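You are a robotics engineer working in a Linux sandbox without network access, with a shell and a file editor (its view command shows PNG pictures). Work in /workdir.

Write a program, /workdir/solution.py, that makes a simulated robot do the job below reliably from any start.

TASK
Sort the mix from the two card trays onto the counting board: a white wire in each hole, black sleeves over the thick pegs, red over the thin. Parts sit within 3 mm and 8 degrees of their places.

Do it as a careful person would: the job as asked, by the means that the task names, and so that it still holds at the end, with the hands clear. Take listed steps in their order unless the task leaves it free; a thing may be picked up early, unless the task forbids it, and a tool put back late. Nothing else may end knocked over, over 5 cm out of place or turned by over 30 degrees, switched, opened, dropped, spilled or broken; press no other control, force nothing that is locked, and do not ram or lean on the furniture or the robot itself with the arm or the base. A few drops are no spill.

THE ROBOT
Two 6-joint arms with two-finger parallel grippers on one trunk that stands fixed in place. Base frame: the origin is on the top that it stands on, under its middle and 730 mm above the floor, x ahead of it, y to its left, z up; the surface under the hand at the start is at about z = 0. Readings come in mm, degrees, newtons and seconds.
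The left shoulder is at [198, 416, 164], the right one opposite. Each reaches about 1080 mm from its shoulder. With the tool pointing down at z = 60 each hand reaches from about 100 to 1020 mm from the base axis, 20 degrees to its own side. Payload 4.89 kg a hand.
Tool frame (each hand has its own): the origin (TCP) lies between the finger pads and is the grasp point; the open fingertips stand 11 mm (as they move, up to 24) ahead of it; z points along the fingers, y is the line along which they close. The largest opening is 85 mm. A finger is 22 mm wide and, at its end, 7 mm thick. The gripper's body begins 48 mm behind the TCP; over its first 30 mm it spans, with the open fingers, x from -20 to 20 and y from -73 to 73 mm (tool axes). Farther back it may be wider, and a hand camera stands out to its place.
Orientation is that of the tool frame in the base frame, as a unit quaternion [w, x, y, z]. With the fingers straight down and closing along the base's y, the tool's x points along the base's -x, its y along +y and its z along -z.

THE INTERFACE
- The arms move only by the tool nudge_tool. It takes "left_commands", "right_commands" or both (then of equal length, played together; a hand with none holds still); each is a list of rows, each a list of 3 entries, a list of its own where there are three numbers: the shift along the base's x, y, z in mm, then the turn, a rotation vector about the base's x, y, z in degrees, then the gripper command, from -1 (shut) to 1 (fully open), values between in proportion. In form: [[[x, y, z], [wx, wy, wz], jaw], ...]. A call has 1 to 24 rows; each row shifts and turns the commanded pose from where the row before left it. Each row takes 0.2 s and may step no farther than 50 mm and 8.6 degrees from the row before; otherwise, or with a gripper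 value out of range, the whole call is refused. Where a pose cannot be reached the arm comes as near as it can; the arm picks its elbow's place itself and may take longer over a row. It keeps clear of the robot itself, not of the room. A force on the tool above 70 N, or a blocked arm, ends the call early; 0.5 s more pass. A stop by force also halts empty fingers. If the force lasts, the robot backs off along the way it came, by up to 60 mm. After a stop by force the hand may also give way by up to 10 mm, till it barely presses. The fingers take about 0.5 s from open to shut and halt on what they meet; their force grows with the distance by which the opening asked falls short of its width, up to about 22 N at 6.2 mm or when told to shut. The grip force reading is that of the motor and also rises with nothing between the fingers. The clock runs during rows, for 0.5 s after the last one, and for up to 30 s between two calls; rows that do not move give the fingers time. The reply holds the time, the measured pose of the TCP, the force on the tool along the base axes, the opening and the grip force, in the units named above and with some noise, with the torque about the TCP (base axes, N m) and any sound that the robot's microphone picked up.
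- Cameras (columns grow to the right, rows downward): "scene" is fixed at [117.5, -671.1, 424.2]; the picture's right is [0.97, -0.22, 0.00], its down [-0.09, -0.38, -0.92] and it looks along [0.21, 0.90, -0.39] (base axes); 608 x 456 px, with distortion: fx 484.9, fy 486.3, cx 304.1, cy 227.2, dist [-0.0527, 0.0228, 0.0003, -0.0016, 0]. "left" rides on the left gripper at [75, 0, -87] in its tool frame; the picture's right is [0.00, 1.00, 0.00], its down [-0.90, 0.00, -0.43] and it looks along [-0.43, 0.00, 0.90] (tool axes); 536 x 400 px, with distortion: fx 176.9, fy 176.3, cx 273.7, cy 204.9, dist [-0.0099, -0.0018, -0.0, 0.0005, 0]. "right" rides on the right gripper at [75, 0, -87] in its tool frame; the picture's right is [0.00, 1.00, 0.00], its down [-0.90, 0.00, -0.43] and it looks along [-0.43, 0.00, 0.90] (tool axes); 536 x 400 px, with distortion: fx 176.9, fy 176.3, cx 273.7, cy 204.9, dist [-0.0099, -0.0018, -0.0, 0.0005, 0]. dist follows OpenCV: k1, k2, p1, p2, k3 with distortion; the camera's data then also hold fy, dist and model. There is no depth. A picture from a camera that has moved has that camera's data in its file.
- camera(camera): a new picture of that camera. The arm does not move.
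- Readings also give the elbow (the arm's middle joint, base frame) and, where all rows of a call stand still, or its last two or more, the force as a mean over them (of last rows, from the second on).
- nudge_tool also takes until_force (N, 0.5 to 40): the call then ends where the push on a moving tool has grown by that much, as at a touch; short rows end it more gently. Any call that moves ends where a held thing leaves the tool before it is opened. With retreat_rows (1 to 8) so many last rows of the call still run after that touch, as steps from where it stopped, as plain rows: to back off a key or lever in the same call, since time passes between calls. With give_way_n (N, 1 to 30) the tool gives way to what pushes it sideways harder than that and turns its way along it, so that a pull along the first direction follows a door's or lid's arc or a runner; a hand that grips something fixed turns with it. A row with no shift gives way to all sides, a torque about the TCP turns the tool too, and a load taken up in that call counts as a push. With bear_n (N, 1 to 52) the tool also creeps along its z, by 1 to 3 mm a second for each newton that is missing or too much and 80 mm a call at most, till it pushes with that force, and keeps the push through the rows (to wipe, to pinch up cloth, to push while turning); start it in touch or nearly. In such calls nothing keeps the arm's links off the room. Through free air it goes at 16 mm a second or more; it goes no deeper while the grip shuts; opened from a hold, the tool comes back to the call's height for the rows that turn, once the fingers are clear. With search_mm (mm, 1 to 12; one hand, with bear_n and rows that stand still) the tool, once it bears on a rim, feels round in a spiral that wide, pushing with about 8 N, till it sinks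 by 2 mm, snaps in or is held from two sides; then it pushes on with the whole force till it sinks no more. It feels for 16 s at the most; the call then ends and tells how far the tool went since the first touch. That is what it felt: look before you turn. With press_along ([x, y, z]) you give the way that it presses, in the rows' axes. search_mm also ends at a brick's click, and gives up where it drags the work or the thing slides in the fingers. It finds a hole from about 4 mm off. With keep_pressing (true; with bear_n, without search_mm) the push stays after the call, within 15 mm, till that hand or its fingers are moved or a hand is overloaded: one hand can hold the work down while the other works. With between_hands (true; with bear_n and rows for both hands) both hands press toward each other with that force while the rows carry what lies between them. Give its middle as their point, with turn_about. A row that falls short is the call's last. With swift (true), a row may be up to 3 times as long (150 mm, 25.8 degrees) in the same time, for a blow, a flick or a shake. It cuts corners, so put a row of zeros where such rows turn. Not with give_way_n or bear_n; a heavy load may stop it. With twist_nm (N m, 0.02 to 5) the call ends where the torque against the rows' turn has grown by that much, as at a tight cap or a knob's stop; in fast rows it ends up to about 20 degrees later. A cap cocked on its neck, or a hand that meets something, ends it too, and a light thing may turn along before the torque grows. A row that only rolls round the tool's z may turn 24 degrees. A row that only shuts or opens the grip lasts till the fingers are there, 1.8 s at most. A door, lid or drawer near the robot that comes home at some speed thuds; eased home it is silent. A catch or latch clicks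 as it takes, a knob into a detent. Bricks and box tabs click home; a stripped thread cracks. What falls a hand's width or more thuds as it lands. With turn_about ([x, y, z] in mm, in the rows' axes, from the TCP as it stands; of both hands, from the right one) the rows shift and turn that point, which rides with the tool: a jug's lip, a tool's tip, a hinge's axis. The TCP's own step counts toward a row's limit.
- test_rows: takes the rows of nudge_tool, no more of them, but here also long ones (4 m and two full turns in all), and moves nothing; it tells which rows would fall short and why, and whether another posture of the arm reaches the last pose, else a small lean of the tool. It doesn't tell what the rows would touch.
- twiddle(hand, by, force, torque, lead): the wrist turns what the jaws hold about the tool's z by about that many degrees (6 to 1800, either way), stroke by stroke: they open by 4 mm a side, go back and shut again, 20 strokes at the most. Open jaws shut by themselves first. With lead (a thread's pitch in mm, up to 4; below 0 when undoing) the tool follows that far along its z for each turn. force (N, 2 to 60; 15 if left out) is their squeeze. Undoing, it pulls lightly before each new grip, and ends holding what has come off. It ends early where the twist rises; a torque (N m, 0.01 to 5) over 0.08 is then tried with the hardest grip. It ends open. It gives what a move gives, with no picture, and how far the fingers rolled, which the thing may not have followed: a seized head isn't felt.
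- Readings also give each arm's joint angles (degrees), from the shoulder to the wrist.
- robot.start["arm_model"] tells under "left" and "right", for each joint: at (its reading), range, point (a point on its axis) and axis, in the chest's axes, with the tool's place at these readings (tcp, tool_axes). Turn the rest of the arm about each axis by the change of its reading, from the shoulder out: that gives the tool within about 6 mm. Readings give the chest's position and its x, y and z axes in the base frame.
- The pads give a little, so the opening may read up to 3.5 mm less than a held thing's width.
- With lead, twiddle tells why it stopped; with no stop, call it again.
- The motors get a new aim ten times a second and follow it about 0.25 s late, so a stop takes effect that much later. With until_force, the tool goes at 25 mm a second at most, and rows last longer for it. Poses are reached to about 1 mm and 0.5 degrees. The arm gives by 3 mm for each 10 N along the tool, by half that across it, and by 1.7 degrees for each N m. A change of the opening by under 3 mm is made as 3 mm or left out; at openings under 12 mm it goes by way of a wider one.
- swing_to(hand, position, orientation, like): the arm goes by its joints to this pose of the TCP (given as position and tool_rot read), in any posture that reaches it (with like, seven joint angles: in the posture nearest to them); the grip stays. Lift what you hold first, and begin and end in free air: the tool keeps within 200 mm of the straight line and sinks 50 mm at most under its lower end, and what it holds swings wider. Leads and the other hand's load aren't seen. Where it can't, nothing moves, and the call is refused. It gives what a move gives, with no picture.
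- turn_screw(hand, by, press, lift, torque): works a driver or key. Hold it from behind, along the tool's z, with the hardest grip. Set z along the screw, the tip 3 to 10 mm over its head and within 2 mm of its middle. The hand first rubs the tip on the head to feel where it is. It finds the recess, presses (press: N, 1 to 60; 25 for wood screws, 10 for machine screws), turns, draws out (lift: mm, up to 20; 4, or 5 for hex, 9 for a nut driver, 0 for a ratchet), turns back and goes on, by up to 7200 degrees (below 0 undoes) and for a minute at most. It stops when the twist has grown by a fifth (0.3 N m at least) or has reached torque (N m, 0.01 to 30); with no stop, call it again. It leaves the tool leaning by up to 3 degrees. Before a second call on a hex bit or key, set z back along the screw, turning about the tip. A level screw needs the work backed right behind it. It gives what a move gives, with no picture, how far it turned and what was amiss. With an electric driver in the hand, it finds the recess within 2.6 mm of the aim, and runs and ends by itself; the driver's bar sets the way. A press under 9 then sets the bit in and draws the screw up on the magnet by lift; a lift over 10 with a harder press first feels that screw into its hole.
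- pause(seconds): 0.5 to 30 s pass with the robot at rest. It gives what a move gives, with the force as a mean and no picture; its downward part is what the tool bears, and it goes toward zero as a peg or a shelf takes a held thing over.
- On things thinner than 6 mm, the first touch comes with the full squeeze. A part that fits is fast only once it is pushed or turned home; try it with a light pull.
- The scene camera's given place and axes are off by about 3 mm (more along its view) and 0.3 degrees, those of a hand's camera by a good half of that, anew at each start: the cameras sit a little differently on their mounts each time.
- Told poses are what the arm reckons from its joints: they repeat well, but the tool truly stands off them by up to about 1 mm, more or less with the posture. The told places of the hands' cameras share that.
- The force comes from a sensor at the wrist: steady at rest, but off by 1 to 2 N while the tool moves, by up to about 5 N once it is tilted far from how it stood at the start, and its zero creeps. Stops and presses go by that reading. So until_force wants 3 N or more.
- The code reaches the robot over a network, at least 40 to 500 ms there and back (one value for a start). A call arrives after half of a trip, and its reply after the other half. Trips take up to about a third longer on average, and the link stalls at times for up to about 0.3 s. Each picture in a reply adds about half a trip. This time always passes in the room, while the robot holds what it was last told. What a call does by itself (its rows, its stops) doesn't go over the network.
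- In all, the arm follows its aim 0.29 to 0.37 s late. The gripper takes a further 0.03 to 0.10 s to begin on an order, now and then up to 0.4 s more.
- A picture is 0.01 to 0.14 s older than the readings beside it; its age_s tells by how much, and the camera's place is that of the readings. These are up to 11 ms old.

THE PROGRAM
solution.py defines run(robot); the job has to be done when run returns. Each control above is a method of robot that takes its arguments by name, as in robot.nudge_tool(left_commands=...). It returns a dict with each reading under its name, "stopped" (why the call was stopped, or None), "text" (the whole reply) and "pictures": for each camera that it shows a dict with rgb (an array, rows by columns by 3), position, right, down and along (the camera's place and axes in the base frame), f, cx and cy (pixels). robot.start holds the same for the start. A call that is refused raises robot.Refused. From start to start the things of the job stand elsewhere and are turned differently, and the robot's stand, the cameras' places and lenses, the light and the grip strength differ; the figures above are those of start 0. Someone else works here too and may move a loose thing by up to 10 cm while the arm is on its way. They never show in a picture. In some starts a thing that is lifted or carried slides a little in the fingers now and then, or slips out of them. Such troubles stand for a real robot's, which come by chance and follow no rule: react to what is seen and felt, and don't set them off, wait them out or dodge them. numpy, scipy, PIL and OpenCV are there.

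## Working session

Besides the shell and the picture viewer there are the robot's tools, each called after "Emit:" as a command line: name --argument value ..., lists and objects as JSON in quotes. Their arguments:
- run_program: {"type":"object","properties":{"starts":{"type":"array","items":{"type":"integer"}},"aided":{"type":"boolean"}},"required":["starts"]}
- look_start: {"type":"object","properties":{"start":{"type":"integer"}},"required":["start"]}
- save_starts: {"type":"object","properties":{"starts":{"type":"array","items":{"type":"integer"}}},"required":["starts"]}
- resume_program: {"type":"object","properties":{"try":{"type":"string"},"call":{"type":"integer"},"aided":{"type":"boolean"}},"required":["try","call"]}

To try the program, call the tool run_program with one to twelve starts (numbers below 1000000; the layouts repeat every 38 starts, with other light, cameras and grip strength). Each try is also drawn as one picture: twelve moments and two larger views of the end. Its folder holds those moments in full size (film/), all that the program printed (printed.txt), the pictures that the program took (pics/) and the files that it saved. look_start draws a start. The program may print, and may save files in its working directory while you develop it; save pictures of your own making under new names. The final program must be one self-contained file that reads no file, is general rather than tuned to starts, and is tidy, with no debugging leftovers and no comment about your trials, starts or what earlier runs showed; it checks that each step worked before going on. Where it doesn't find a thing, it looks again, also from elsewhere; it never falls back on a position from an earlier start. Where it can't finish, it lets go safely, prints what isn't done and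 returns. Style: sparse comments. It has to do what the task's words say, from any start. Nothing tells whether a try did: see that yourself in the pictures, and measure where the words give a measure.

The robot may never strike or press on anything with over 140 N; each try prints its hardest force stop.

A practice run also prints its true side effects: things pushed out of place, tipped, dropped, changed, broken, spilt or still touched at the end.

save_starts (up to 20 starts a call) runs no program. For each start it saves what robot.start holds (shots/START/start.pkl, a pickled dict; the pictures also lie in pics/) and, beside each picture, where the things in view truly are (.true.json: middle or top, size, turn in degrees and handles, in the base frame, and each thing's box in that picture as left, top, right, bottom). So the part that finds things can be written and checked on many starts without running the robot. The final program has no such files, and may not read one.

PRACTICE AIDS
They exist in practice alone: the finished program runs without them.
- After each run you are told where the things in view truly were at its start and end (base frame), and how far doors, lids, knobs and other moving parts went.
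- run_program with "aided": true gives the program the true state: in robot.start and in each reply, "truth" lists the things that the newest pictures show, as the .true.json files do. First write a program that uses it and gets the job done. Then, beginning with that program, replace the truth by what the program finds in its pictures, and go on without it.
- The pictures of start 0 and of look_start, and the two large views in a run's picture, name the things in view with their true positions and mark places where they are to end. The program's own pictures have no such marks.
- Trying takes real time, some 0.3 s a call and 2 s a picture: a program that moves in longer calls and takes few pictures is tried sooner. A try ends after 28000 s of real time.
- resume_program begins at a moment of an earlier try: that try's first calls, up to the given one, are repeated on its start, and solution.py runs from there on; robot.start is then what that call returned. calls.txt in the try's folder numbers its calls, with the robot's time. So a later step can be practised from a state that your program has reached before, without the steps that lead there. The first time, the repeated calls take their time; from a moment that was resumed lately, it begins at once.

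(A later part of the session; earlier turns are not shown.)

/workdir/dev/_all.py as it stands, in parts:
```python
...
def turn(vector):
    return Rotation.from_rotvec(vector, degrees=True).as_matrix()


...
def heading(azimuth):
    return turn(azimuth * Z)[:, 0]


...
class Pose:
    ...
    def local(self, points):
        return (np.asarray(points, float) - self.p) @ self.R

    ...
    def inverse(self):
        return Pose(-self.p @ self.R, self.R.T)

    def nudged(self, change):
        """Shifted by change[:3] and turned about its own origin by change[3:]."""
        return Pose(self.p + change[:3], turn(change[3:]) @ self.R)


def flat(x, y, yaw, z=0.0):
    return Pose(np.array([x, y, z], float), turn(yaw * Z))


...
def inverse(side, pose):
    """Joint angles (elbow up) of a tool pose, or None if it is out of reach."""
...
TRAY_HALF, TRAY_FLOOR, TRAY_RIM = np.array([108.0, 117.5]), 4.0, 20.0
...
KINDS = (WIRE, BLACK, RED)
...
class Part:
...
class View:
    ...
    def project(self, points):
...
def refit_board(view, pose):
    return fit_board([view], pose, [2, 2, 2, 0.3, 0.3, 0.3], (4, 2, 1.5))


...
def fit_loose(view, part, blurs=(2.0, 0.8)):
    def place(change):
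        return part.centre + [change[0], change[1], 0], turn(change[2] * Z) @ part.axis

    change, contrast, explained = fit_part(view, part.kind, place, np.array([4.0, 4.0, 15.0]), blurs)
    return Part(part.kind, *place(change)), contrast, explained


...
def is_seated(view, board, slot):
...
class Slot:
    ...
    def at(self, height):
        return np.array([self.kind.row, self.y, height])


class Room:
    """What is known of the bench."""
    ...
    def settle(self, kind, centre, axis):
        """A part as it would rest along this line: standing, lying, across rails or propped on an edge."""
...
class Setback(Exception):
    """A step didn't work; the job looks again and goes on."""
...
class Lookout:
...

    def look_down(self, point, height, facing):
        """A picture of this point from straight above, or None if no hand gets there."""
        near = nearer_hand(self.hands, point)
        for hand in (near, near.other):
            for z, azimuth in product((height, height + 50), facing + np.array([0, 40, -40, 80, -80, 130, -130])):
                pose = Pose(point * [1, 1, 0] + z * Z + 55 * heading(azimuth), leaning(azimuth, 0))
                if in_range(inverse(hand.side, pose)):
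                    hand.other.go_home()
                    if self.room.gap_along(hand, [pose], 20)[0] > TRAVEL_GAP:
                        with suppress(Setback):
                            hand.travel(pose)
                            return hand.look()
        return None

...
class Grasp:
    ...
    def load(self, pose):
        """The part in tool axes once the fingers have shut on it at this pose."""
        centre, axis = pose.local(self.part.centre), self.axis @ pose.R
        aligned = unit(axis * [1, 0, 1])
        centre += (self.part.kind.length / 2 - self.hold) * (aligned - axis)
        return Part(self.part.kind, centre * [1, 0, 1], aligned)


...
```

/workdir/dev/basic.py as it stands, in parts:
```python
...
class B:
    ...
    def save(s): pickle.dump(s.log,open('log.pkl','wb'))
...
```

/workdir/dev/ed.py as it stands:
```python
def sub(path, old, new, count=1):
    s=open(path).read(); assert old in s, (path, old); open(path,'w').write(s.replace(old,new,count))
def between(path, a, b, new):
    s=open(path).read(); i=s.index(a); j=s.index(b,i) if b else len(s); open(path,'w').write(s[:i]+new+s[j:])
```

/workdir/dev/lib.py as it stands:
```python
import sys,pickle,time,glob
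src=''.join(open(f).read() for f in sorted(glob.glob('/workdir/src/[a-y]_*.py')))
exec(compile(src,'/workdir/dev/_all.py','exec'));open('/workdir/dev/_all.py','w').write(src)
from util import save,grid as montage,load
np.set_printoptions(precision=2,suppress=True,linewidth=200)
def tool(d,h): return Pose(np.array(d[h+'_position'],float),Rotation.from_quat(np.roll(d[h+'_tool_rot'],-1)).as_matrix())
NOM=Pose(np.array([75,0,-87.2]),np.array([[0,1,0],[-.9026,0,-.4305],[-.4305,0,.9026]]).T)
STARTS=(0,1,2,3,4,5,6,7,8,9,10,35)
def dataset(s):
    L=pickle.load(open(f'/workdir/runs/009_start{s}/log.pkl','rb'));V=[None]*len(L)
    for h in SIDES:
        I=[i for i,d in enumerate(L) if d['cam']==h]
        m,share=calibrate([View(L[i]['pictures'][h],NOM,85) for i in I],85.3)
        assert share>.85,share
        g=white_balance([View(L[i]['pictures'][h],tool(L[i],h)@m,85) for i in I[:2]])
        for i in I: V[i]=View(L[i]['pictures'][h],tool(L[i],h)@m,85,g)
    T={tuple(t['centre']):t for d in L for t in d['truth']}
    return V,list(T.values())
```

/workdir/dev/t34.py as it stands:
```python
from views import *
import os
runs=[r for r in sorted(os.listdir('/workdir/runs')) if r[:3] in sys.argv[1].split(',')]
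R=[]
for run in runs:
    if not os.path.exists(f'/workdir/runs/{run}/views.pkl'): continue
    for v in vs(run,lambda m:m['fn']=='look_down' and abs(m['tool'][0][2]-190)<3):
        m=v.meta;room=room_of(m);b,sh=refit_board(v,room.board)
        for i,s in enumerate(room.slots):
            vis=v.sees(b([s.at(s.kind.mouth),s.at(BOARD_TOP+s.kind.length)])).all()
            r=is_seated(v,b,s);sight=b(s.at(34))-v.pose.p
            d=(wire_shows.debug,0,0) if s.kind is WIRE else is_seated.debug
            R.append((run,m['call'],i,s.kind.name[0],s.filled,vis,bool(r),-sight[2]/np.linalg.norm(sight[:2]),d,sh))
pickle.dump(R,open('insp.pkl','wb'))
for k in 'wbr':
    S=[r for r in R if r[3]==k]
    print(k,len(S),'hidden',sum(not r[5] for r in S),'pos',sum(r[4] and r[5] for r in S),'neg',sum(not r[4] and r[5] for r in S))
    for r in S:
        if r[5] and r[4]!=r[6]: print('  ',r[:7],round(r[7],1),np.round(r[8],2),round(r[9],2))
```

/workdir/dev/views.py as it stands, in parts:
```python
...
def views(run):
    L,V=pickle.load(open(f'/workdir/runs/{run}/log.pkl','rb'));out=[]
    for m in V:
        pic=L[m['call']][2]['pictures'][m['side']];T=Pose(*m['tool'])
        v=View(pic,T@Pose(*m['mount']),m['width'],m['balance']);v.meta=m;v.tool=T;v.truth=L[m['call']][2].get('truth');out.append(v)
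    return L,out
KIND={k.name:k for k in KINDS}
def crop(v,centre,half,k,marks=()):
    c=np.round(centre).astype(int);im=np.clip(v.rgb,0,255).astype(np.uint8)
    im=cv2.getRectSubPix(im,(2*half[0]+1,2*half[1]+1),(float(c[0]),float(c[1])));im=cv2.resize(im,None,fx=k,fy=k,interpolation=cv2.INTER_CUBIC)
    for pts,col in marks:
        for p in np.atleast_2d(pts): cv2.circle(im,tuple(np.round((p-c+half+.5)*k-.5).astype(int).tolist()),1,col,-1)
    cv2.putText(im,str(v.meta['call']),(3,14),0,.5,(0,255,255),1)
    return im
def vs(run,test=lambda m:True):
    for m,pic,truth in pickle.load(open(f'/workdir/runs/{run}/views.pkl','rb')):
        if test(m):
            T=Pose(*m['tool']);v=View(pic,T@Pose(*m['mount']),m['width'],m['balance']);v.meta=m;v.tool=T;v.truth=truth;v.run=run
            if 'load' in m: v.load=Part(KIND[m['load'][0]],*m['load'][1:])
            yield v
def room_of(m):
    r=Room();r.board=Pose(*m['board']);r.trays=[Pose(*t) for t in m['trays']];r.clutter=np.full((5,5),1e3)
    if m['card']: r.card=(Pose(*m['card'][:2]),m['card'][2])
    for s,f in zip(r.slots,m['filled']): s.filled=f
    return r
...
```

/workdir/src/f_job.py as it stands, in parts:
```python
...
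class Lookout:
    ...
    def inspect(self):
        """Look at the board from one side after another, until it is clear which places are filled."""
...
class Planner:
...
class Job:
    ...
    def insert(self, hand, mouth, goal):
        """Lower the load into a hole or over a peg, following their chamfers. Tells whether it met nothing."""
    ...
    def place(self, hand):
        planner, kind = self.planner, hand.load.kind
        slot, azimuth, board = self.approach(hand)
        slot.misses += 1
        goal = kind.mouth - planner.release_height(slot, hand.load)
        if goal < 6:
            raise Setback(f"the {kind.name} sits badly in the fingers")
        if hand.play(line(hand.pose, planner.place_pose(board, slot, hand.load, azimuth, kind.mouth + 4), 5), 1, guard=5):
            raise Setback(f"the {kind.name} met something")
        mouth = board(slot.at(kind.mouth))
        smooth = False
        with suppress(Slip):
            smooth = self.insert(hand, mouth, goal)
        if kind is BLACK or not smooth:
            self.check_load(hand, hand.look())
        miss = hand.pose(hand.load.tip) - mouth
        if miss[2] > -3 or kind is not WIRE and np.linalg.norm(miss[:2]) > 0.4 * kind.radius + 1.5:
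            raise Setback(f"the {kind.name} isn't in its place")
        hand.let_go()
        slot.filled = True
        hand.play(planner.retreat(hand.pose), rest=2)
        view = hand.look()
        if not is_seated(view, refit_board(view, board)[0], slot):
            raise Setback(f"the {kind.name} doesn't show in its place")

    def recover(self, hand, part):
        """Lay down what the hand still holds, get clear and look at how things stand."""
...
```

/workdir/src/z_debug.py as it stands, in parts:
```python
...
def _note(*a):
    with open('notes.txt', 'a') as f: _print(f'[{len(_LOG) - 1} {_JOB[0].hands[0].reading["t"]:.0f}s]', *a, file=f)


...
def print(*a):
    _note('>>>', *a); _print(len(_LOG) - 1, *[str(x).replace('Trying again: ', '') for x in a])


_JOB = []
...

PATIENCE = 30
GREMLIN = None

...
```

```bash
cd /workdir/dev; cat > t37.py <<'EOF'
from views import *
import os
ims=[]
for run in sorted(r for r in os.listdir('/workdir/runs') if r[:3]==sys.argv[1]):
    v=list(vs(run,lambda m:m['fn']=='look_down'))[-1]
    room=room_of(v.meta);px=v.project(room.board([[10,0,30]]))
    im=crop(v,px[0],(115,70),2);cv2.putText(im,run,(60,14),0,.5,(0,255,255),1);ims.append(im)
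save('a',montage(ims,4))
EOF
python3 t37.py 036; cd ..; grep -h -B5 -A12 -e "no way to" runs/036_start26833/notes.txt | cut -c1-200; grep -h -B1 "doesn't show" runs/03[456]*/notes.txt | grep PLACE | cut -c1-160
```

```text
[308 692s]     load gauge [ 1.56  0.45  0.3  -0.25] lean 42
[313 704s]     ins 0  depth 8.8/9.0 end [ 0.23 -0.12]
[316 708s]   PLACE azimuth=-115 miss=[ 0.23 -0.12 -8.84] y 21.0 board [-0.45  0.04 -0.52] seat [0.41 0.89 0.53] 
[328 735s] PICK l red s [365. 539.   8.] az -119 lean 22 hold 5 w 7.6/29.5 error=0.02 along 0.0 side 0.0
[328 735s]   PLACE  
[328 735s] >>> Trying again: no way to a place for the red sleeve.
[333 747s]   LAY [368. 542.  31.]
[335 752s] SCAN [365. 539.   8.] [0, 0, 3] []
[345 775s] PICK r red s [222.  -1.   8.] az 56 lean 34 hold 5 w 7.6/30.0 error=-0.14 along 0.0 side 0.0
[348 783s]     load gauge [ 1.21  0.64 -0.   -0.3 ] lean 36
[355 797s]     ins 0  depth 8.8/9.0 end [0.01 0.21]
[358 802s]   PLACE azimuth=80 miss=[ 0.01  0.21 -8.85] y -21.0 board [-0.31  1.02 -0.79] seat [0.35 0.92 1.54] 
[368 826s] PICK r red s [ 326. -133.    8.] az 126 lean 34 hold 5 w 7.6/29.9 error=0.24 along 0.0 side 0.0
[372 837s]     load gauge [ 1.32  0.57 -0.2  -0.5 ] lean 36
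[379 852s]     ins 0  depth 9.4/9.0 end [0.33 0.31]
[382 856s]   PLACE azimuth=80 miss=[ 0.33  0.31 -9.38] y -63.0 board [-0.16  1.37 -1.16] seat [0.41 0.83 1.97] 
[392 881s] PICK l red s [366. 537.   8.] az -112 lean 39 hold 5 w 7.6/29.9 error=0.12 along 0.0 side 0.0
[396 891s]     load gauge [ 1.32  0.53  0.4  -0.15] lean 42
[140 277s]   PLACE azimuth=70 miss=[ -0.12   0.04 -12.88] y -63.0 board [1.42 0.93 0.54] seat 0.10000000149011612 
[89 179s]   PLACE azimuth=-85 miss=[  0.09   0.03 -13.9 ] y 105.0 board [0.12 1.77 1.43] seat 0.12999999523162842 
[67 140s]   PLACE azimuth=120 miss=[ -0.31   0.16 -13.61] y -63.0 board [-0.33  0.44  0.36] seat 0.15000000596046448 
[132 255s]   PLACE azimuth=75 miss=[  0.25   0.07 -12.98] y -63.0 board [-0.23  0.46 -0.03] seat 0.14000000059604645 
[71 152s]   PLACE azimuth=120 miss=[  0.54   0.07 -13.46] y -63.0 board [-0.39  1.02  0.55] seat 0.05999999865889549 
[125 278s]   PLACE azimuth=100 miss=[ -0.41  -0.36 -11.23] y -63.0 board [ 0.58 -1.5   0.62] seat 0.10999999940395355 
[47 73s]   PLACE azimuth=85 miss=[ -0.02   0.59 -12.4 ] y -21.0 board [-0.53 -0.76 -0.08] seat 0.15000000596046448 
```

View /workdir/v/a.png

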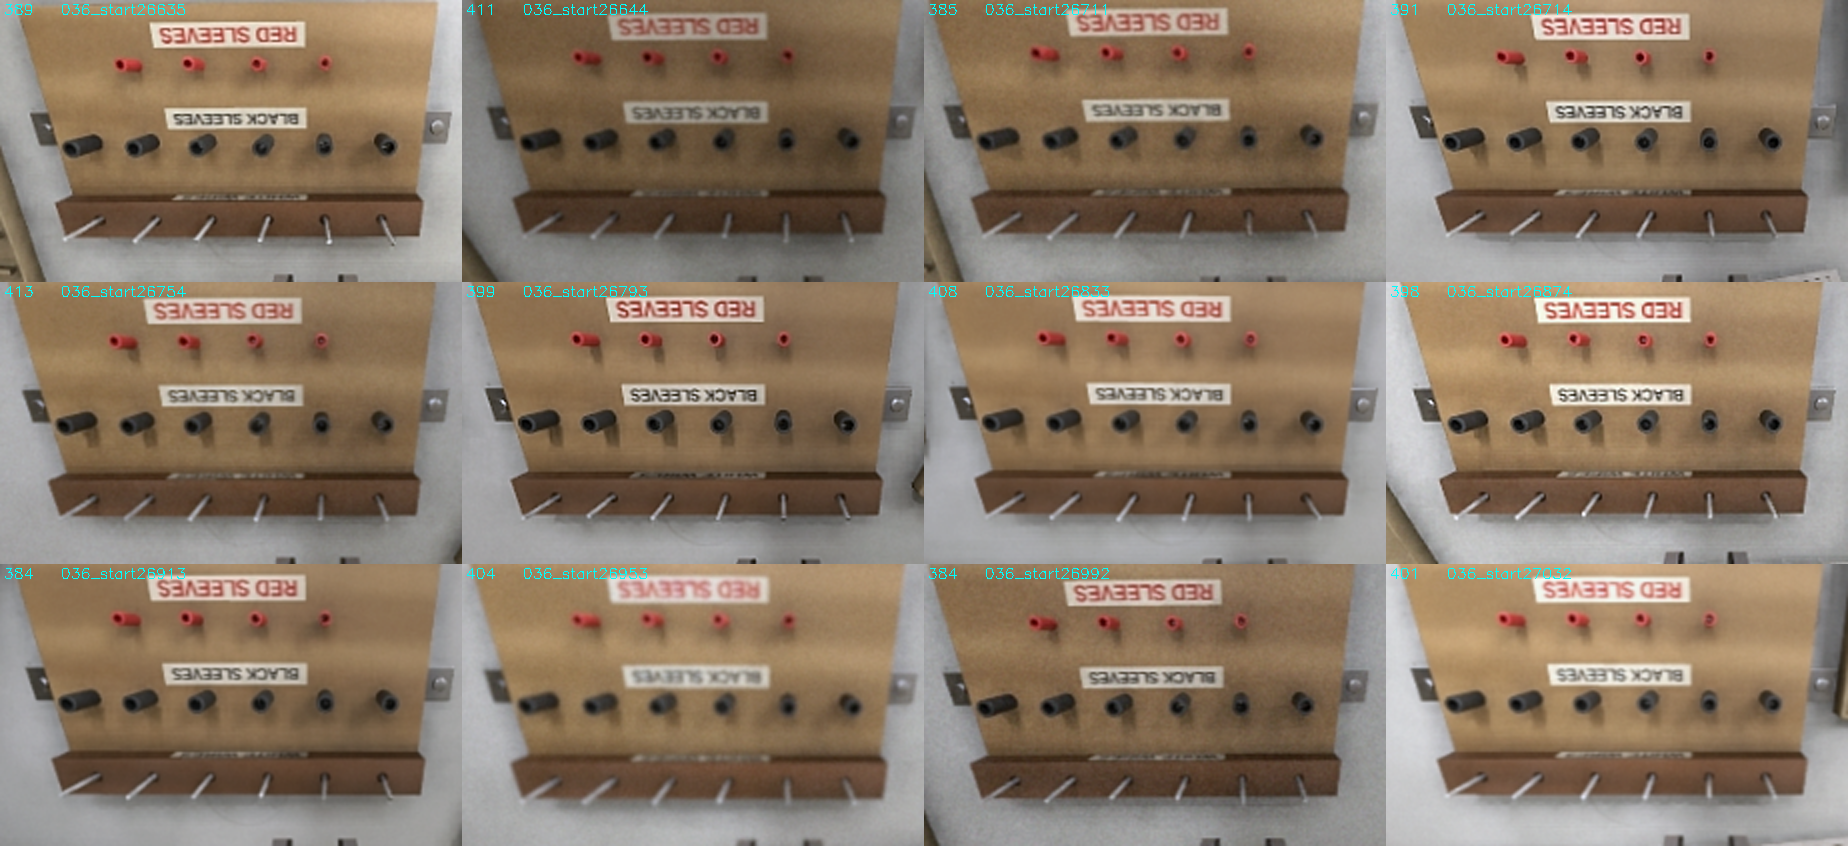

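```bash
cd /workdir/src; cat > ../dev/e1.py <<'EOF'
import sys; sys.path.insert(0,'/workdir/dev')
from ed import *
sub('f_job.py','''        if not is_seated(view, refit_board(view, board)[0], slot):
            raise Setback(f"the {kind.name} doesn't show in its place")''','''        if not is_seated(view, refit_board(view, board)[0], slot):
            self.lookout.inspect()
        if not slot.filled:
            raise Setback(f"the {kind.name} doesn't show in its place")''')
sub('z_debug.py','PATIENCE = 30\n','''_choose = Planner.choose
def _choose2(self, kind):
    rng = self.hands[0].robot.rng; room = self.room
    plan = _choose(self, kind)
    if STALE and plan and rng.random() < STALE and _JOB[0].setbacks < 14:
        part = plan[0].part; way = rng.uniform(15, 100) * heading(rng.uniform(0, 360)); yaw = rng.uniform(-20, 20)
        i = min(range(2), key=lambda i: np.linalg.norm(room.trays[i].p - part.centre))
        if rng.random() < 0.6:
            old = room.trays[i]; new = old.nudged(np.r_[way, yaw * Z]); M = new @ old.inverse()
            if np.linalg.norm(new.p - room.board.p) < 250: return plan
            for p in room.loose:
                if np.all(abs(old.local(p.centre)[:2]) < TRAY_HALF): p.centre, p.axis = M(p.centre), M.R @ p.axis
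            room.trays[i] = new; _note('STALE tray', way.round(), round(yaw))
        else:
            q = room.settle(kind, part.centre + way, turn(yaw * Z) @ part.axis); part.centre, part.axis = q.centre, q.axis; _note('STALE part', way.round())
        plan = _choose(self, kind)
    return plan
Planner.choose = _choose2
STALE = 0.35
PATIENCE = 30
''')
EOF
python3 ../dev/e1.py; cd ..; dev/build.sh
```

```text
1823 solution.py
```

Emit:
run_program --starts '[9200,9201,9202,9203,9231,9205]' --aided true

```text
start 9200: the program ran to its end; ended at 871 s after 425 calls; force stops 0; side effects: none; picture: runs/037_start9200/film.png
truly, at the start (base frame, mm): white wire offcut middle [286.0, 589.0, 13.0], turned -177.0 degrees; black rubber sleeve middle [351.0, 592.0, 10.0], turned -158.0 degrees; red plastic sleeve middle [354.0, 528.0, 8.0], turned -158.0 degrees; white wire offcut middle [284.0, 525.0, 13.0], turned 0.0 degrees; black rubber sleeve middle [354.0, 460.0, 10.0], turned -158.0 degrees; black rubber sleeve middle [220.0, 558.0, 10.0], turned -158.0 degrees; white wire offcut middle [290.0, 459.0, 13.0], turned -178.0 degrees; red plastic sleeve middle [220.0, 480.0, 8.0], turned -158.0 degrees; red plastic sleeve middle [279.0, -77.0, 8.0], turned 5.0 degrees; white wire offcut middle [342.0, -97.0, 13.0], turned 5.0 degrees; black rubber sleeve middle [401.0, -135.0, 10.0], turned 5.0 degrees; black rubber sleeve middle [262.0, -143.0, 10.0], turned 5.0 degrees; white wire offcut middle [328.0, -162.0, 13.0], turned 165.0 degrees; red plastic sleeve middle [383.0, -211.0, 8.0], turned 5.0 degrees; white wire offcut middle [310.0, -221.0, 13.0], turned -13.0 degrees; black rubber sleeve middle [246.0, -209.0, 10.0], turned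 5.0 degrees
truly, at the end (base frame, mm): white wire offcut middle [437.0, 263.0, 43.0], turned -95.0 degrees; black rubber sleeve middle [383.0, 263.0, 29.0], turned -79.0 degrees; red plastic sleeve middle [333.0, 263.0, 26.0], turned -56.0 degrees; white wire offcut middle [438.0, 305.0, 43.0], turned -85.0 degrees; black rubber sleeve middle [383.0, 221.0, 29.0], turned 27.0 degrees; black rubber sleeve middle [383.0, 304.0, 29.0], turned -156.0 degrees; white wire offcut middle [438.0, 220.0, 43.0], turned 20.0 degrees; red plastic sleeve middle [333.0, 221.0, 26.0], turned -37.0 degrees; red plastic sleeve middle [333.0, 137.0, 26.0], turned 89.0 degrees; white wire offcut middle [437.0, 137.0, 43.0], turned 0.0 degrees; black rubber sleeve middle [383.0, 137.0, 29.0], turned 76.0 degrees; black rubber sleeve middle [383.0, 95.0, 29.0], turned 75.0 degrees; white wire offcut middle [437.0, 180.0, 43.0], turned 5.0 degrees; red plastic sleeve middle [333.0, 179.0, 26.0], turned 73.0 degrees; white wire offcut middle [438.0, 94.0, 43.0], turned 32.0 degrees; black rubber sleeve middle [383.0, 179.0, 29.0], turned 78.0 degrees
74 the white wire isn't where it was.
100 the white wire isn't where it was.
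123 the white wire isn't where it was.
147 the white wire isn't where it was.
220 the black sleeve isn't where it was.
324 the red sleeve isn't where it was.
425 All parts are in place.
425 real 557 cpu 87

start 9201: the program ran to its end; ended at 933 s after 428 calls; force stops 0; side effects: none; picture: runs/037_start9201/film.png
truly, at the start (base frame, mm): white wire offcut middle [302.0, 606.0, 13.0], turned 177.0 degrees; black rubber sleeve middle [366.0, 603.0, 10.0], turned -164.0 degrees; red plastic sleeve middle [363.0, 539.0, 8.0], turned -164.0 degrees; white wire offcut middle [293.0, 543.0, 13.0], turned -6.0 degrees; black rubber sleeve middle [356.0, 472.0, 10.0], turned -164.0 degrees; black rubber sleeve middle [232.0, 582.0, 10.0], turned -164.0 degrees; white wire offcut middle [292.0, 477.0, 13.0], turned 176.0 degrees; red plastic sleeve middle [225.0, 504.0, 8.0], turned -164.0 degrees; red plastic sleeve middle [222.0, 0.0, 8.0], turned 5.0 degrees; white wire offcut middle [285.0, -20.0, 13.0], turned 5.0 degrees; black rubber sleeve middle [344.0, -57.0, 10.0], turned 5.0 degrees; black rubber sleeve middle [205.0, -66.0, 10.0], turned 5.0 degrees; white wire offcut middle [271.0, -85.0, 13.0], turned 165.0 degrees; red plastic sleeve middle [326.0, -133.0, 8.0], turned 5.0 degrees; white wire offcut middle [253.0, -144.0, 13.0], turned -12.0 degrees; black rubber sleeve middle [189.0, -132.0, 10.0], turned 5.0 degrees
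truly, at the end (base frame, mm): white wire offcut middle [437.0, 263.0, 43.0], turned -90.0 degrees; black rubber sleeve middle [383.0, 221.0, 29.0], turned 14.0 degrees; red plastic sleeve middle [333.0, 221.0, 26.0], turned 34.0 degrees; white wire offcut middle [437.0, 304.0, 43.0], turned -86.0 degrees; black rubber sleeve middle [383.0, 263.0, 29.0], turned -72.0 degrees; black rubber sleeve middle [383.0, 305.0, 29.0], turned -171.0 degrees; white wire offcut middle [437.0, 221.0, 43.0], turned 20.0 degrees; red plastic sleeve middle [333.0, 263.0, 26.0], turned -112.0 degrees; red plastic sleeve middle [333.0, 179.0, 26.0], turned 8.0 degrees; white wire offcut middle [437.0, 95.0, 43.0], turned 70.0 degrees; black rubber sleeve middle [383.0, 95.0, 29.0], turned 85.0 degrees; black rubber sleeve middle [383.0, 178.0, 29.0], turned 80.0 degrees; white wire offcut middle [437.0, 179.0, 43.0], turned 5.0 degrees; red plastic sleeve middle [333.0, 137.0, 26.0], turned 85.0 degrees; white wire offcut middle [437.0, 137.0, 43.0], turned -2.0 degrees; black rubber sleeve middle [383.0, 136.0, 29.0], turned 77.0 degrees
52 the white wire isn't where it was.
57 the white wire isn't where it was.
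82 the white wire isn't where it was.
106 the white wire isn't where it was.
168 the black sleeve isn't where it was.
214 the black sleeve isn't where it was.
242 the black sleeve isn't where it was.
249 no room to take the black sleeve.
428 All parts are in place.
428 real 581 cpu 92

start 9202: the program ran to its end; ended at 1100 s after 470 calls; force stops 0; side effects: none; picture: runs/037_start9202/film.png
truly, at the start (base frame, mm): white wire offcut middle [520.0, 488.0, 13.0], turned 126.0 degrees; black rubber sleeve middle [559.0, 436.0, 10.0], turned 145.0 degrees; red plastic sleeve middle [507.0, 398.0, 8.0], turned 145.0 degrees; white wire offcut middle [466.0, 455.0, 13.0], turned -56.0 degrees; black rubber sleeve middle [450.0, 361.0, 10.0], turned 145.0 degrees; black rubber sleeve middle [457.0, 527.0, 10.0], turned 145.0 degrees; white wire offcut middle [414.0, 414.0, 13.0], turned 126.0 degrees; red plastic sleeve middle [392.0, 483.0, 8.0], turned 145.0 degrees; red plastic sleeve middle [154.0, -60.0, 8.0], turned -12.0 degrees; white wire offcut middle [209.0, -97.0, 13.0], turned -11.0 degrees; black rubber sleeve middle [254.0, -150.0, 10.0], turned -12.0 degrees; black rubber sleeve middle [118.0, -118.0, 10.0], turned -12.0 degrees; white wire offcut middle [177.0, -155.0, 13.0], turned 149.0 degrees; red plastic sleeve middle [216.0, -217.0, 8.0], turned -11.0 degrees; white wire offcut middle [143.0, -207.0, 13.0], turned -29.0 degrees; black rubber sleeve middle [85.0, -178.0, 10.0], turned -12.0 degrees
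truly, at the end (base frame, mm): black rubber sleeve middle [386.0, 198.0, 29.0], turned -162.0 degrees; red plastic sleeve middle [351.0, 233.0, 26.0], turned -117.0 degrees; white wire offcut middle [335.0, 71.0, 43.0], turned -8.0 degrees; black rubber sleeve middle [416.0, 228.0, 29.0], turned -108.0 degrees; black rubber sleeve middle [297.0, 109.0, 29.0], turned 2.0 degrees; white wire offcut middle [453.0, 190.0, 43.0], turned -110.0 degrees; red plastic sleeve middle [321.0, 204.0, 26.0], turned -111.0 degrees; red plastic sleeve middle [261.0, 144.0, 26.0], turned -123.0 degrees; white wire offcut middle [396.0, 131.0, 43.0], turned -75.0 degrees; black rubber sleeve middle [356.0, 168.0, 29.0], turned -135.0 degrees; black rubber sleeve middle [267.0, 79.0, 29.0], turned -120.0 degrees; white wire offcut middle [365.0, 100.0, 43.0], turned -80.0 degrees; red plastic sleeve middle [291.0, 174.0, 26.0], turned 64.0 degrees; white wire offcut middle [306.0, 41.0, 43.0], turned 31.0 degrees; black rubber sleeve middle [327.0, 138.0, 29.0], turned -109.0 degrees; flask cup middle [176.0, -518.0, 232.0], turned 162.0 degrees
50 the white wire isn't where it was.
120 the white wire isn't where it was.
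144 the white wire isn't where it was.
169 the black sleeve isn't where it was.
196 the black sleeve isn't where it was.
200 the black sleeve isn't where it was.
230 the black sleeve isn't where it was.
240 the floor isn't where it should be.
298 the black sleeve isn't where it was.
301 no clear way for the left hand.
398 the red sleeve isn't where it was.
470 All parts are in place.
470 real 728 cpu 184

start 9203: the program ran to its end; ended at 924 s after 431 calls; force stops 0; side effects: none; picture: runs/037_start9203/film.png
truly, at the start (base frame, mm): white wire offcut middle [341.0, 583.0, 13.0], turned 177.0 degrees; black rubber sleeve middle [406.0, 580.0, 10.0], turned -164.0 degrees; red plastic sleeve middle [403.0, 516.0, 8.0], turned -164.0 degrees; white wire offcut middle [333.0, 520.0, 13.0], turned -6.0 degrees; black rubber sleeve middle [396.0, 449.0, 10.0], turned -164.0 degrees; black rubber sleeve middle [272.0, 559.0, 10.0], turned -164.0 degrees; white wire offcut middle [332.0, 454.0, 13.0], turned 176.0 degrees; red plastic sleeve middle [265.0, 481.0, 8.0], turned -164.0 degrees; red plastic sleeve middle [240.0, 8.0, 8.0], turned -1.0 degrees; white wire offcut middle [301.0, -18.0, 13.0], turned -1.0 degrees; black rubber sleeve middle [356.0, -61.0, 10.0], turned -1.0 degrees; black rubber sleeve middle [216.0, -56.0, 10.0], turned -1.0 degrees; white wire offcut middle [281.0, -81.0, 13.0], turned 159.0 degrees; red plastic sleeve middle [330.0, -135.0, 8.0], turned -1.0 degrees; white wire offcut middle [257.0, -139.0, 13.0], turned -18.0 degrees; black rubber sleeve middle [194.0, -120.0, 10.0], turned -1.0 degrees
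truly, at the end (base frame, mm): white wire offcut middle [437.0, 306.0, 43.0], turned -85.0 degrees; black rubber sleeve middle [383.0, 263.0, 29.0], turned -77.0 degrees; red plastic sleeve middle [333.0, 221.0, 26.0], turned 41.0 degrees; white wire offcut middle [437.0, 263.0, 43.0], turned -90.0 degrees; black rubber sleeve middle [383.0, 221.0, 29.0], turned 28.0 degrees; black rubber sleeve middle [383.0, 305.0, 29.0], turned -85.0 degrees; white wire offcut middle [437.0, 221.0, 43.0], turned 22.0 degrees; red plastic sleeve middle [333.0, 179.0, 26.0], turned 50.0 degrees; red plastic sleeve middle [334.0, 263.0, 26.0], turned -109.0 degrees; white wire offcut middle [437.0, 179.0, 43.0], turned 5.0 degrees; black rubber sleeve middle [383.0, 179.0, 29.0], turned 77.0 degrees; black rubber sleeve middle [383.0, 137.0, 29.0], turned 84.0 degrees; white wire offcut middle [437.0, 94.0, 43.0], turned 70.0 degrees; red plastic sleeve middle [333.0, 137.0, 26.0], turned 84.0 degrees; white wire offcut middle [436.0, 137.0, 43.0], turned 74.0 degrees; black rubber sleeve middle [383.0, 95.0, 29.0], turned 123.0 degrees
94 the white wire isn't where it was.
98 the white wire isn't where it was.
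103 the white wire isn't where it was.
109 the white wire isn't where it was.
135 the white wire isn't where it was.
176 the black sleeve isn't where it was.
224 the black sleeve isn't where it was.
257 the floor isn't where it should be.
309 the black sleeve isn't where it was.
431 All parts are in place.
431 real 572 cpu 103

start 9231: the program ran to its end; ended at 846 s after 439 calls; force stops 0; side effects: none; picture: runs/037_start9231/film.png
truly, at the start (base frame, mm): white wire offcut middle [551.0, 493.0, 13.0], turned 118.0 degrees; black rubber sleeve middle [581.0, 435.0, 10.0], turned 137.0 degrees; red plastic sleeve middle [525.0, 405.0, 8.0], turned 137.0 degrees; white wire offcut middle [492.0, 467.0, 13.0], turned -65.0 degrees; black rubber sleeve middle [463.0, 377.0, 10.0], turned 137.0 degrees; black rubber sleeve middle [494.0, 540.0, 10.0], turned 137.0 degrees; white wire offcut middle [435.0, 435.0, 13.0], turned 117.0 degrees; red plastic sleeve middle [424.0, 506.0, 8.0], turned 137.0 degrees; red plastic sleeve middle [188.0, -38.0, 8.0], turned -28.0 degrees; white wire offcut middle [230.0, -89.0, 13.0], turned -28.0 degrees; black rubber sleeve middle [259.0, -152.0, 10.0], turned -28.0 degrees; black rubber sleeve middle [138.0, -83.0, 10.0], turned -28.0 degrees; white wire offcut middle [183.0, -135.0, 13.0], turned 132.0 degrees; red plastic sleeve middle [202.0, -206.0, 8.0], turned -28.0 degrees; white wire offcut middle [135.0, -175.0, 13.0], turned -46.0 degrees; black rubber sleeve middle [88.0, -130.0, 10.0], turned -28.0 degrees
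truly, at the end (base frame, mm): white wire offcut middle [454.0, 189.0, 43.0], turned -108.0 degrees; black rubber sleeve middle [356.0, 168.0, 29.0], turned -123.0 degrees; red plastic sleeve middle [351.0, 233.0, 26.0], turned -103.0 degrees; white wire offcut middle [425.0, 159.0, 43.0], turned -111.0 degrees; black rubber sleeve middle [386.0, 198.0, 29.0], turned -146.0 degrees; black rubber sleeve middle [416.0, 228.0, 29.0], turned -83.0 degrees; white wire offcut middle [394.0, 130.0, 43.0], turned -115.0 degrees; red plastic sleeve middle [321.0, 204.0, 26.0], turned -129.0 degrees; red plastic sleeve middle [262.0, 144.0, 26.0], turned -119.0 degrees; white wire offcut middle [335.0, 70.0, 43.0], turned -133.0 degrees; black rubber sleeve middle [297.0, 109.0, 29.0], turned -107.0 degrees; black rubber sleeve middle [327.0, 139.0, 29.0], turned -122.0 degrees; white wire offcut middle [365.0, 101.0, 43.0], turned -79.0 degrees; red plastic sleeve middle [291.0, 174.0, 26.0], turned 63.0 degrees; white wire offcut middle [305.0, 41.0, 43.0], turned 31.0 degrees; black rubber sleeve middle [268.0, 79.0, 29.0], turned -161.0 degrees
51 the white wire isn't where it was.
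270 the black sleeve isn't where it was.
439 All parts are in place.
439 real 571 cpu 99

start 9205: the program ran to its end; ended at 805 s after 412 calls; force stops 0; side effects: none; picture: runs/037_start9205/film.png
truly, at the start (base frame, mm): white wire offcut middle [466.0, 598.0, 13.0], turned 165.0 degrees; black rubber sleeve middle [528.0, 581.0, 10.0], turned -176.0 degrees; red plastic sleeve middle [512.0, 519.0, 8.0], turned -176.0 degrees; white wire offcut middle [444.0, 538.0, 13.0], turned -18.0 degrees; black rubber sleeve middle [490.0, 455.0, 10.0], turned -176.0 degrees; black rubber sleeve middle [393.0, 589.0, 10.0], turned -176.0 degrees; white wire offcut middle [429.0, 473.0, 13.0], turned 164.0 degrees; red plastic sleeve middle [369.0, 514.0, 8.0], turned -176.0 degrees; red plastic sleeve middle [260.0, 3.0, 8.0], turned -12.0 degrees; white wire offcut middle [315.0, -35.0, 13.0], turned -12.0 degrees; black rubber sleeve middle [360.0, -88.0, 10.0], turned -12.0 degrees; black rubber sleeve middle [224.0, -55.0, 10.0], turned -12.0 degrees; white wire offcut middle [282.0, -93.0, 13.0], turned 148.0 degrees; red plastic sleeve middle [320.0, -155.0, 8.0], turned -12.0 degrees; white wire offcut middle [247.0, -144.0, 13.0], turned -30.0 degrees; black rubber sleeve middle [190.0, -114.0, 10.0], turned -12.0 degrees
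truly, at the end (base frame, mm): 
153 the black sleeve isn't where it was.
157 the black sleeve isn't where it was.
161 the black sleeve isn't where it was.
305 the red sleeve isn't where it was.
357 the red sleeve isn't where it was.
412 All parts are in place.
412 real 520 cpu 74
```

```bash
cd /workdir; grep -h -B3 -A3 -e "floor isn't" -e 'no clear way' -e 'no room' runs/037*/notes.txt | cut -c1-220; grep -h 'PICK' runs/037*/notes.txt | grep error | awk '{for(i=1;i<=NF;i++) if($i=="side" && ($(i+1)>1.5||$(i+1)<-1.5) || $i=="along" && ($(i+1)>3||$(i+1)<-3)) {print; break}}' | cut -c1-200; cd dev; python3 t37.py 037
```

```text
[245 542s] SCAN [168. 581.  10.] [0, 2, 3] []
[245 542s] STALE tray [50. 45.  0.] -7
[249 554s] PICK l black [294. 630.  10.] az -91 lean 34 hold 9 w 19.6/0.2  along 49.3 side -61.3
[249 554s] >>> Trying again: no room to take the black sleeve.
[252 562s] SCAN [294. 630.  10.] [0, 3, 4] []
[261 580s] PICK l black [357. 473.  10.] az -112 lean 34 hold 9 w 10.4/2.7 error=0.03 along 3.0 side -0.1
[265 592s]     load gauge [1.39 0.41 0.75 0.15] lean 36 truth-est along 1.7 perp -0.3 tilt 2
--
[230 531s] >>> Trying again: the black sleeve isn't where it was.
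[233 539s] SCAN [463. 608.  10.] [0, 3, 5] [('b', 458, 525, 6, ''), ('r', 393, 481, 4, '')]
[240 553s] PICK l black [458. 526.   6.] az -176 lean 34 hold 9 w 20.1/0.1 error=4.03 along 0.3 side -0.9
[240 553s] >>> Trying again: the floor isn't where it should be.
[244 562s] SCAN [458. 526.   6.] [0, 4, 4] []
[253 578s] PICK l black [451. 361.  10.] az 21 lean 22 hold 9 w 10.9/2.1 error=0.22 along -1.1 side 0.8
[256 585s]     load gauge [ 1.09  0.68 -0.4  -0.35] lean 23 truth-est along -0.1 perp -0.8 tilt 0
--
[300 690s] SCAN [ 271. -138.   10.] [0, 2, 4] []
[300 690s] STALE part [-15. -38.   0.]
[301 724s] PICK l black [ 241. -188.   10.] az -2 lean 39 hold 9 w 20.5/0.1  along -27.7 side -25.9
[301 724s] >>> Trying again: no clear way for the left hand.
[303 726s] SCAN [346. 539. 420.] [0, 2, 4] []
[306 733s] SCAN [ 241. -188.   10.] [0, 2, 4] []
[317 773s] PICK l black [ 255. -150.   10.] az -142 lean 39 hold 9 w 10.9/1.4 error=0.03 along 0.1 side 1.3
--
[250 548s] SCAN [401. 590.  -0.] [0, 3, 4] [('b', 396, 448, 6, ''), ('b', 272, 559, 6, ''), ('r', 263, 481, 4, '')]
[250 548s] STALE part [-25.  29.   0.]
[257 569s] PICK l black [272. 559.   6.] az -140 lean 22 hold 9 w 20.1/0.1 error=4.13 along -0.2 side 0.1
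[257 569s] >>> Trying again: the floor isn't where it should be.
[261 578s] SCAN [272. 559.   6.] [0, 3, 4] []
[270 595s] PICK l black [397. 450.  10.] az -112 lean 34 hold 9 w 10.8/1.4 error=0.06 along 3.1 side -0.6
[273 603s]     load gauge [ 1.28  0.34 -0.   -0.3 ] lean 36 truth-est along 1.9 perp -0.1 tilt 1
[111 236s] PICK r white [ 327. -161.   13.] az 169 lean 34 hold 23 w 2.5/17.7 error=0.0 along 0.8 side -4.3
[158 347s] PICK r white [ 310. -221.   13.] az -190 lean 39 hold 23 w 2.8/17.4 error=0.0 along -0.6 side -1.6
[282 589s] PICK l black [221. 558.  10.] az -128 lean 34 hold 9 w 10.8/1.1 error=0.05 along 4.8 side -1.5
[355 729s] PICK r red s [279. -77.   8.] az -124 lean 34 hold 5 w 7.5/22.7 error=0.14 along 0.5 side 1.7
[286 630s] PICK l black [234. 583.  10.] az -125 lean 28 hold 9 w 11.2/1.6 error=0.05 along 4.1 side 0.7
[359 777s] PICK l red s [364. 540.   8.] az -119 lean 22 hold 5 w 7.6/31.0 error=0.12 along 3.7 side 3.0
[410 896s] PICK l red s [225. 503.   8.] az 136 lean 39 hold 5 w 7.6/30.5 error=0.11 along -0.6 side 2.0
[270 595s] PICK l black [397. 450.  10.] az -112 lean 34 hold 9 w 10.8/1.4 error=0.06 along 3.1 side -0.6
[365 786s] PICK l red s [403. 517.   8.] az -118 lean 34 hold 5 w 7.1/21.2 error=0.01 along 1.0 side 2.7
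[196 395s] PICK l black [395. 589.  10.] az -156 lean 39 hold 9 w 10.4/2.2 error=-0.07 along 2.8 side -2.6
[182 356s] PICK r black [ 259. -152.   10.] az -7 lean 28 hold 9 w 10.9/1.8 error=0.45 along -0.5 side -1.7
[208 405s] PICK l black [581. 433.  10.] az 48 lean 34 hold 9 w 10.9/1.6 error=-0.25 along 4.2 side 1.0
```

View /workdir/v/a.png

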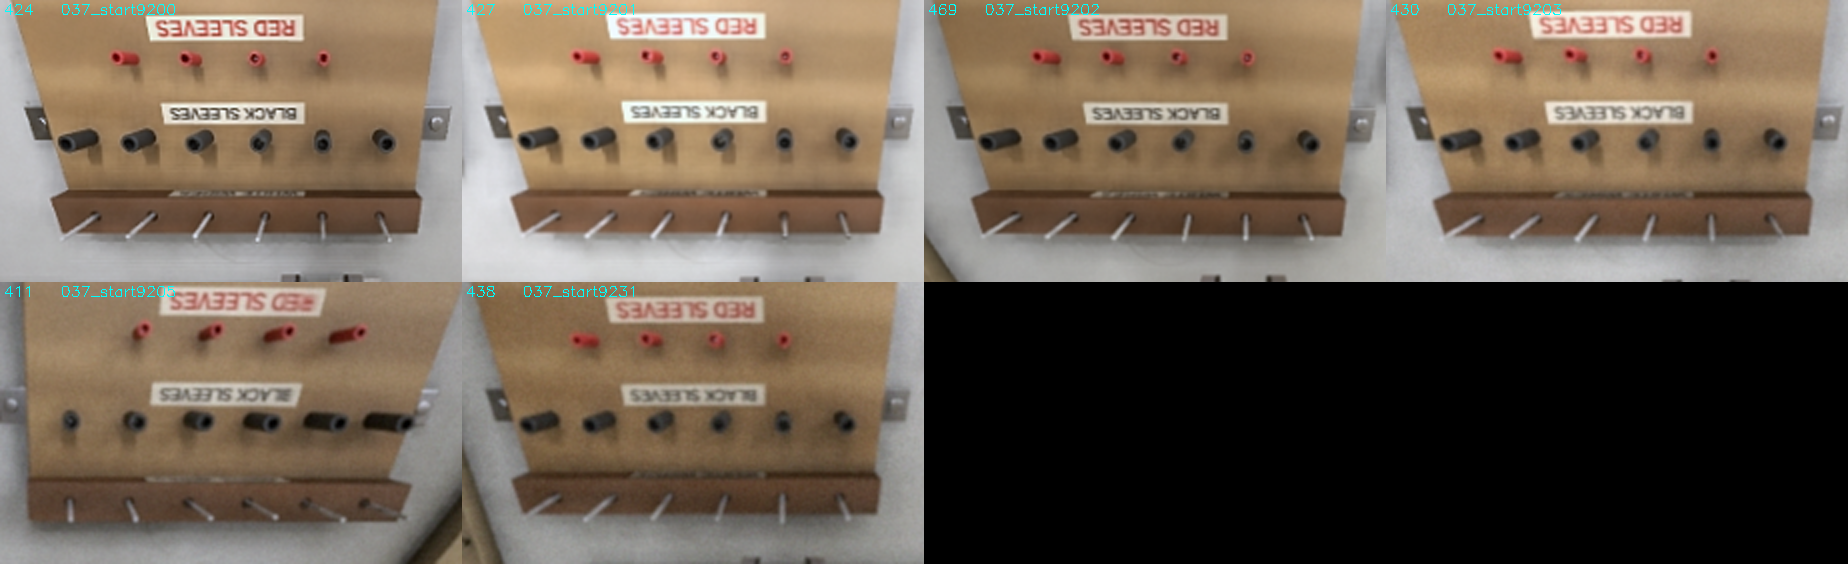

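```bash
cd /workdir/dev; cat > t40.py <<'EOF'
from views import *
import os,re
R=[]
for run in sorted(os.listdir('/workdir/runs')):
    if run[:3] not in sys.argv[1].split(','): continue
    N=open(f'/workdir/runs/{run}/notes.txt').read()
    for v in vs(run,lambda m:m['fn']=='pick'):
        k,c,a=v.meta['part'];part=Part(KIND[k],c,a)
        seen,contrast,explained=fit_loose(v,part)
        along=(seen.centre-c)@a;centre=seen.centre-along*a
        ok=not(explained<0.42 or np.linalg.norm(centre-c)>8 or abs(along)>part.kind.length/3)
        real=True
        if v.truth: real=min([np.linalg.norm(np.array(t['centre'])-centre) for t in v.truth if t['name'][:3]==k[:3]]+[999])<12
        R.append((k[0],ok,real,contrast,explained,run,v.meta['call']))
for k in 'wbr':
    S=[r for r in R if r[0]==k]
    print(k,'real',len([r for r in S if r[2]]),np.sort([r[3] for r in S if r[2] and r[1]])[:6],np.sort([r[4] for r in S if r[2] and r[1]])[:6])
    print('  unreal',[(r[1],round(float(r[3]),2),round(float(r[4]),2)) for r in S if not r[2] and r[4]>0.25])
EOF
python3 t40.py 034,035,036,037; sed -i 's/^for k in .wbr.:/for k in "wbr":/' t34.py; python3 t34.py 035,036,037 | head -30
```

```text
w real 251 [0.68 0.69 0.69 0.7  0.73 0.77] [0.51 0.61 0.62 0.63 0.65 0.65]
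  unreal [(False, 0.64, 0.56)]
b real 275 [0.42 0.44 0.45 0.45 0.46 0.46] [0.63 0.64 0.64 0.64 0.65 0.65]
  unreal [(False, 0.17, 0.26), (True, 0.34, 0.57), (False, 0.56, 0.93), (False, 0.46, 0.64)]
r real 174 [0.41 0.44 0.44 0.45 0.45 0.45] [0.8  0.82 0.83 0.83 0.83 0.83]
  unreal []
w 432 hidden 2 pos 408 neg 22
   ('037_start9205', 405, 5, 'w', True, np.True_, False) 1.3 [0.13 0.   0.  ] 0.79
b 432 hidden 0 pos 376 neg 56
r 288 hidden 0 pos 248 neg 40
```

```bash
cd /workdir/dev; python3 - <<'EOF'
from views import *
import os
for run in sorted(r for r in os.listdir('/workdir/runs') if r[:3]=='037'):
    L,V=pickle.load(open(f'/workdir/runs/{run}/log.pkl','rb'))
    T=[o['truth'] for n,kw,o,st in L if n=='camera' and o.get('truth')][-2:]
    rot=int(run.split('start')[1])%38 in (6,35)
    B=flat(334.5,160,-45) if rot else flat(374.5,200,0)
    S=Room().slots;out={}
    for t in sum(T,[]):
        k=[k for k in KINDS if k.name[:3]==t['name'][:3]]
        if not k: continue
        d=min((np.linalg.norm(B(s.at(14+k[0].length/2))-t['centre']),i) for i,s in enumerate(S) if s.kind is k[0])
        out[d[1]]=(round(float(d[0]),1),min(t['tilt'],180-t['tilt']))
    print(run,len(out),[out[i] for i in sorted(out)][:6],'sleeves max',max(out[i][0] for i in out if i>5),max(out[i][1] for i in out if i>5))
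print(t)
EOF
```

```text
037_start9200 16 [(1.1, 3), (0.5, 0), (1.1, 2), (1.1, 2), (0.5, 0), (0.5, 2)] sleeves max 1.2 0
037_start9201 16 [(0.5, 0), (0.5, 0), (0.5, 0), (0.5, 0), (0.5, 0), (1.1, 1)] sleeves max 1.2 0
037_start9202 16 [(1.2, 0), (0.5, 0), (1.0, 0), (2.2, 3), (0.4, 0), (0.4, 0)] sleeves max 1.4 0
037_start9203 16 [(1.1, 3), (1.5, 3), (0.5, 0), (0.5, 0), (0.5, 0), (1.1, 3)] sleeves max 0.7 0
037_start9205 14 [(0.5, 0), (1.1, 2), (1.1, 2), (1.5, 2), (0.5, 0), (1.8, 3)] sleeves max 311.7 90
037_start9231 16 [(0.3, 0), (1.0, 3), (0.9, 0), (0.3, 0), (1.7, 3), (1.0, 0)] sleeves max 1.5 0
{'name': 'black rubber sleeve', 'centre': [268.0, 79.0, 29.0], 'size': [11.0, 12.0, 29.0], 'yaw': -161.0, 'tilt': 0, 'foot_top_z': [14.0, 43.0]}
```

```bash
cd /workdir/dev; python3 - <<'EOF'
from views import *
L,V=pickle.load(open(f'/workdir/runs/037_start9205/log.pkl','rb'))
I=[i for i,(n,kw,o,st) in enumerate(L) if n=='camera' and o.get('truth')]
print(I[-6:],len(L))
for i in I[-2:]: print(i,[(t['name'],t['centre']) for t in L[i][2]['truth']])
print([(i,len(L[i][2].get('truth') or [])) for i in range(395,len(L)) if L[i][0]=='camera'])
EOF
tail -12 ../runs/037_start9205/notes.txt | cut -c1-200; ls ../runs/037_start9205/film
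```

```text
[220, 227, 230, 232, 242, 249] 413
242 [('white wire offcut', [437.0, 263.0, 43.0]), ('black rubber sleeve', [529.0, 580.0, 10.0]), ('red plastic sleeve', [512.0, 519.0, 8.0]), ('white wire offcut', [436.0, 221.0, 43.0]), ('black rubber sleeve', [383.0, 221.0, 29.0]), ('black rubber sleeve', [383.0, 263.0, 29.0]), ('white wire offcut', [436.0, 304.0, 43.0]), ('red plastic sleeve', [369.0, 514.0, 8.0]), ('red plastic sleeve', [260.0, 2.0, 8.0]), ('white wire offcut', [437.0, 95.0, 43.0]), ('black rubber sleeve', [383.0, 179.0, 29.0]), ('black rubber sleeve', [384.0, 137.0, 64.0]), ('white wire offcut', [437.0, 180.0, 43.0]), ('red plastic sleeve', [320.0, -155.0, 8.0]), ('white wire offcut', [437.0, 136.0, 43.0]), ('black rubber sleeve', [190.0, -114.0, 10.0])]
249 [('white wire offcut', [437.0, 263.0, 43.0]), ('black rubber sleeve', [529.0, 580.0, 10.0]), ('red plastic sleeve', [512.0, 519.0, 8.0]), ('white wire offcut', [436.0, 221.0, 43.0]), ('black rubber sleeve', [383.0, 221.0, 29.0]), ('black rubber sleeve', [383.0, 263.0, 29.0]), ('white wire offcut', [436.0, 304.0, 43.0]), ('red plastic sleeve', [369.0, 514.0, 8.0]), ('red plastic sleeve', [260.0, 2.0, 8.0]), ('white wire offcut', [437.0, 95.0, 43.0]), ('black rubber sleeve', [383.0, 179.0, 29.0]), ('black rubber sleeve', [383.0, 136.0, 39.0]), ('white wire offcut', [437.0, 180.0, 43.0]), ('red plastic sleeve', [320.0, -155.0, 8.0]), ('white wire offcut', [437.0, 136.0, 43.0]), ('black rubber sleeve', [190.0, -114.0, 10.0])]
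[(403, 0), (405, 0), (407, 0), (409, 0), (411, 0)]
[380 740s]   PLACE azimuth=80 miss=[-0.32  0.24 -9.39] y -63.0 board [-0.   -0.03  0.11] seat [0.43 0.87 1.56] 
[391 763s] PICK l red s [260.   3.   8.] az 39 lean 34 hold 5 w 7.6/22.9 error=0.15 along 0.0 side 0.0
[394 771s]     load gauge [ 1.31  0.7  -0.2  -0.45] lean 36
[400 781s]     ins 0  depth 9.2/9.0 end [-0.06  0.29]
[403 785s]   PLACE azimuth=-90 miss=[-0.06  0.29 -9.17] y 63.0 board [-0.16 -0.97 -0.65] seat [0.52 0.93 0.12] 
[405 789s] SCAN [365. 140.  -0.] [0, 0, 0] []
[407 793s] SCAN [364. 260.  -0.] [0, 0, 0] []
[409 796s] SCAN [334. 200.  -0.] [0, 0, 0] []
[411 799s] SCAN [385.  90.  -0.] [0, 0, 0] []
[411 799s] INSPECT 1111111111111111
[412 805s] >>> All parts are in place.
[412 805s] >>> real 520 cpu 74
00_0s.png
01_27s.png
02_68s.png
03_99s.png
04_125s.png
05_184s.png
06_235s.png
07_334s.png
08_425s.png
09_527s.png
10_725s.png
11_805s.png
```

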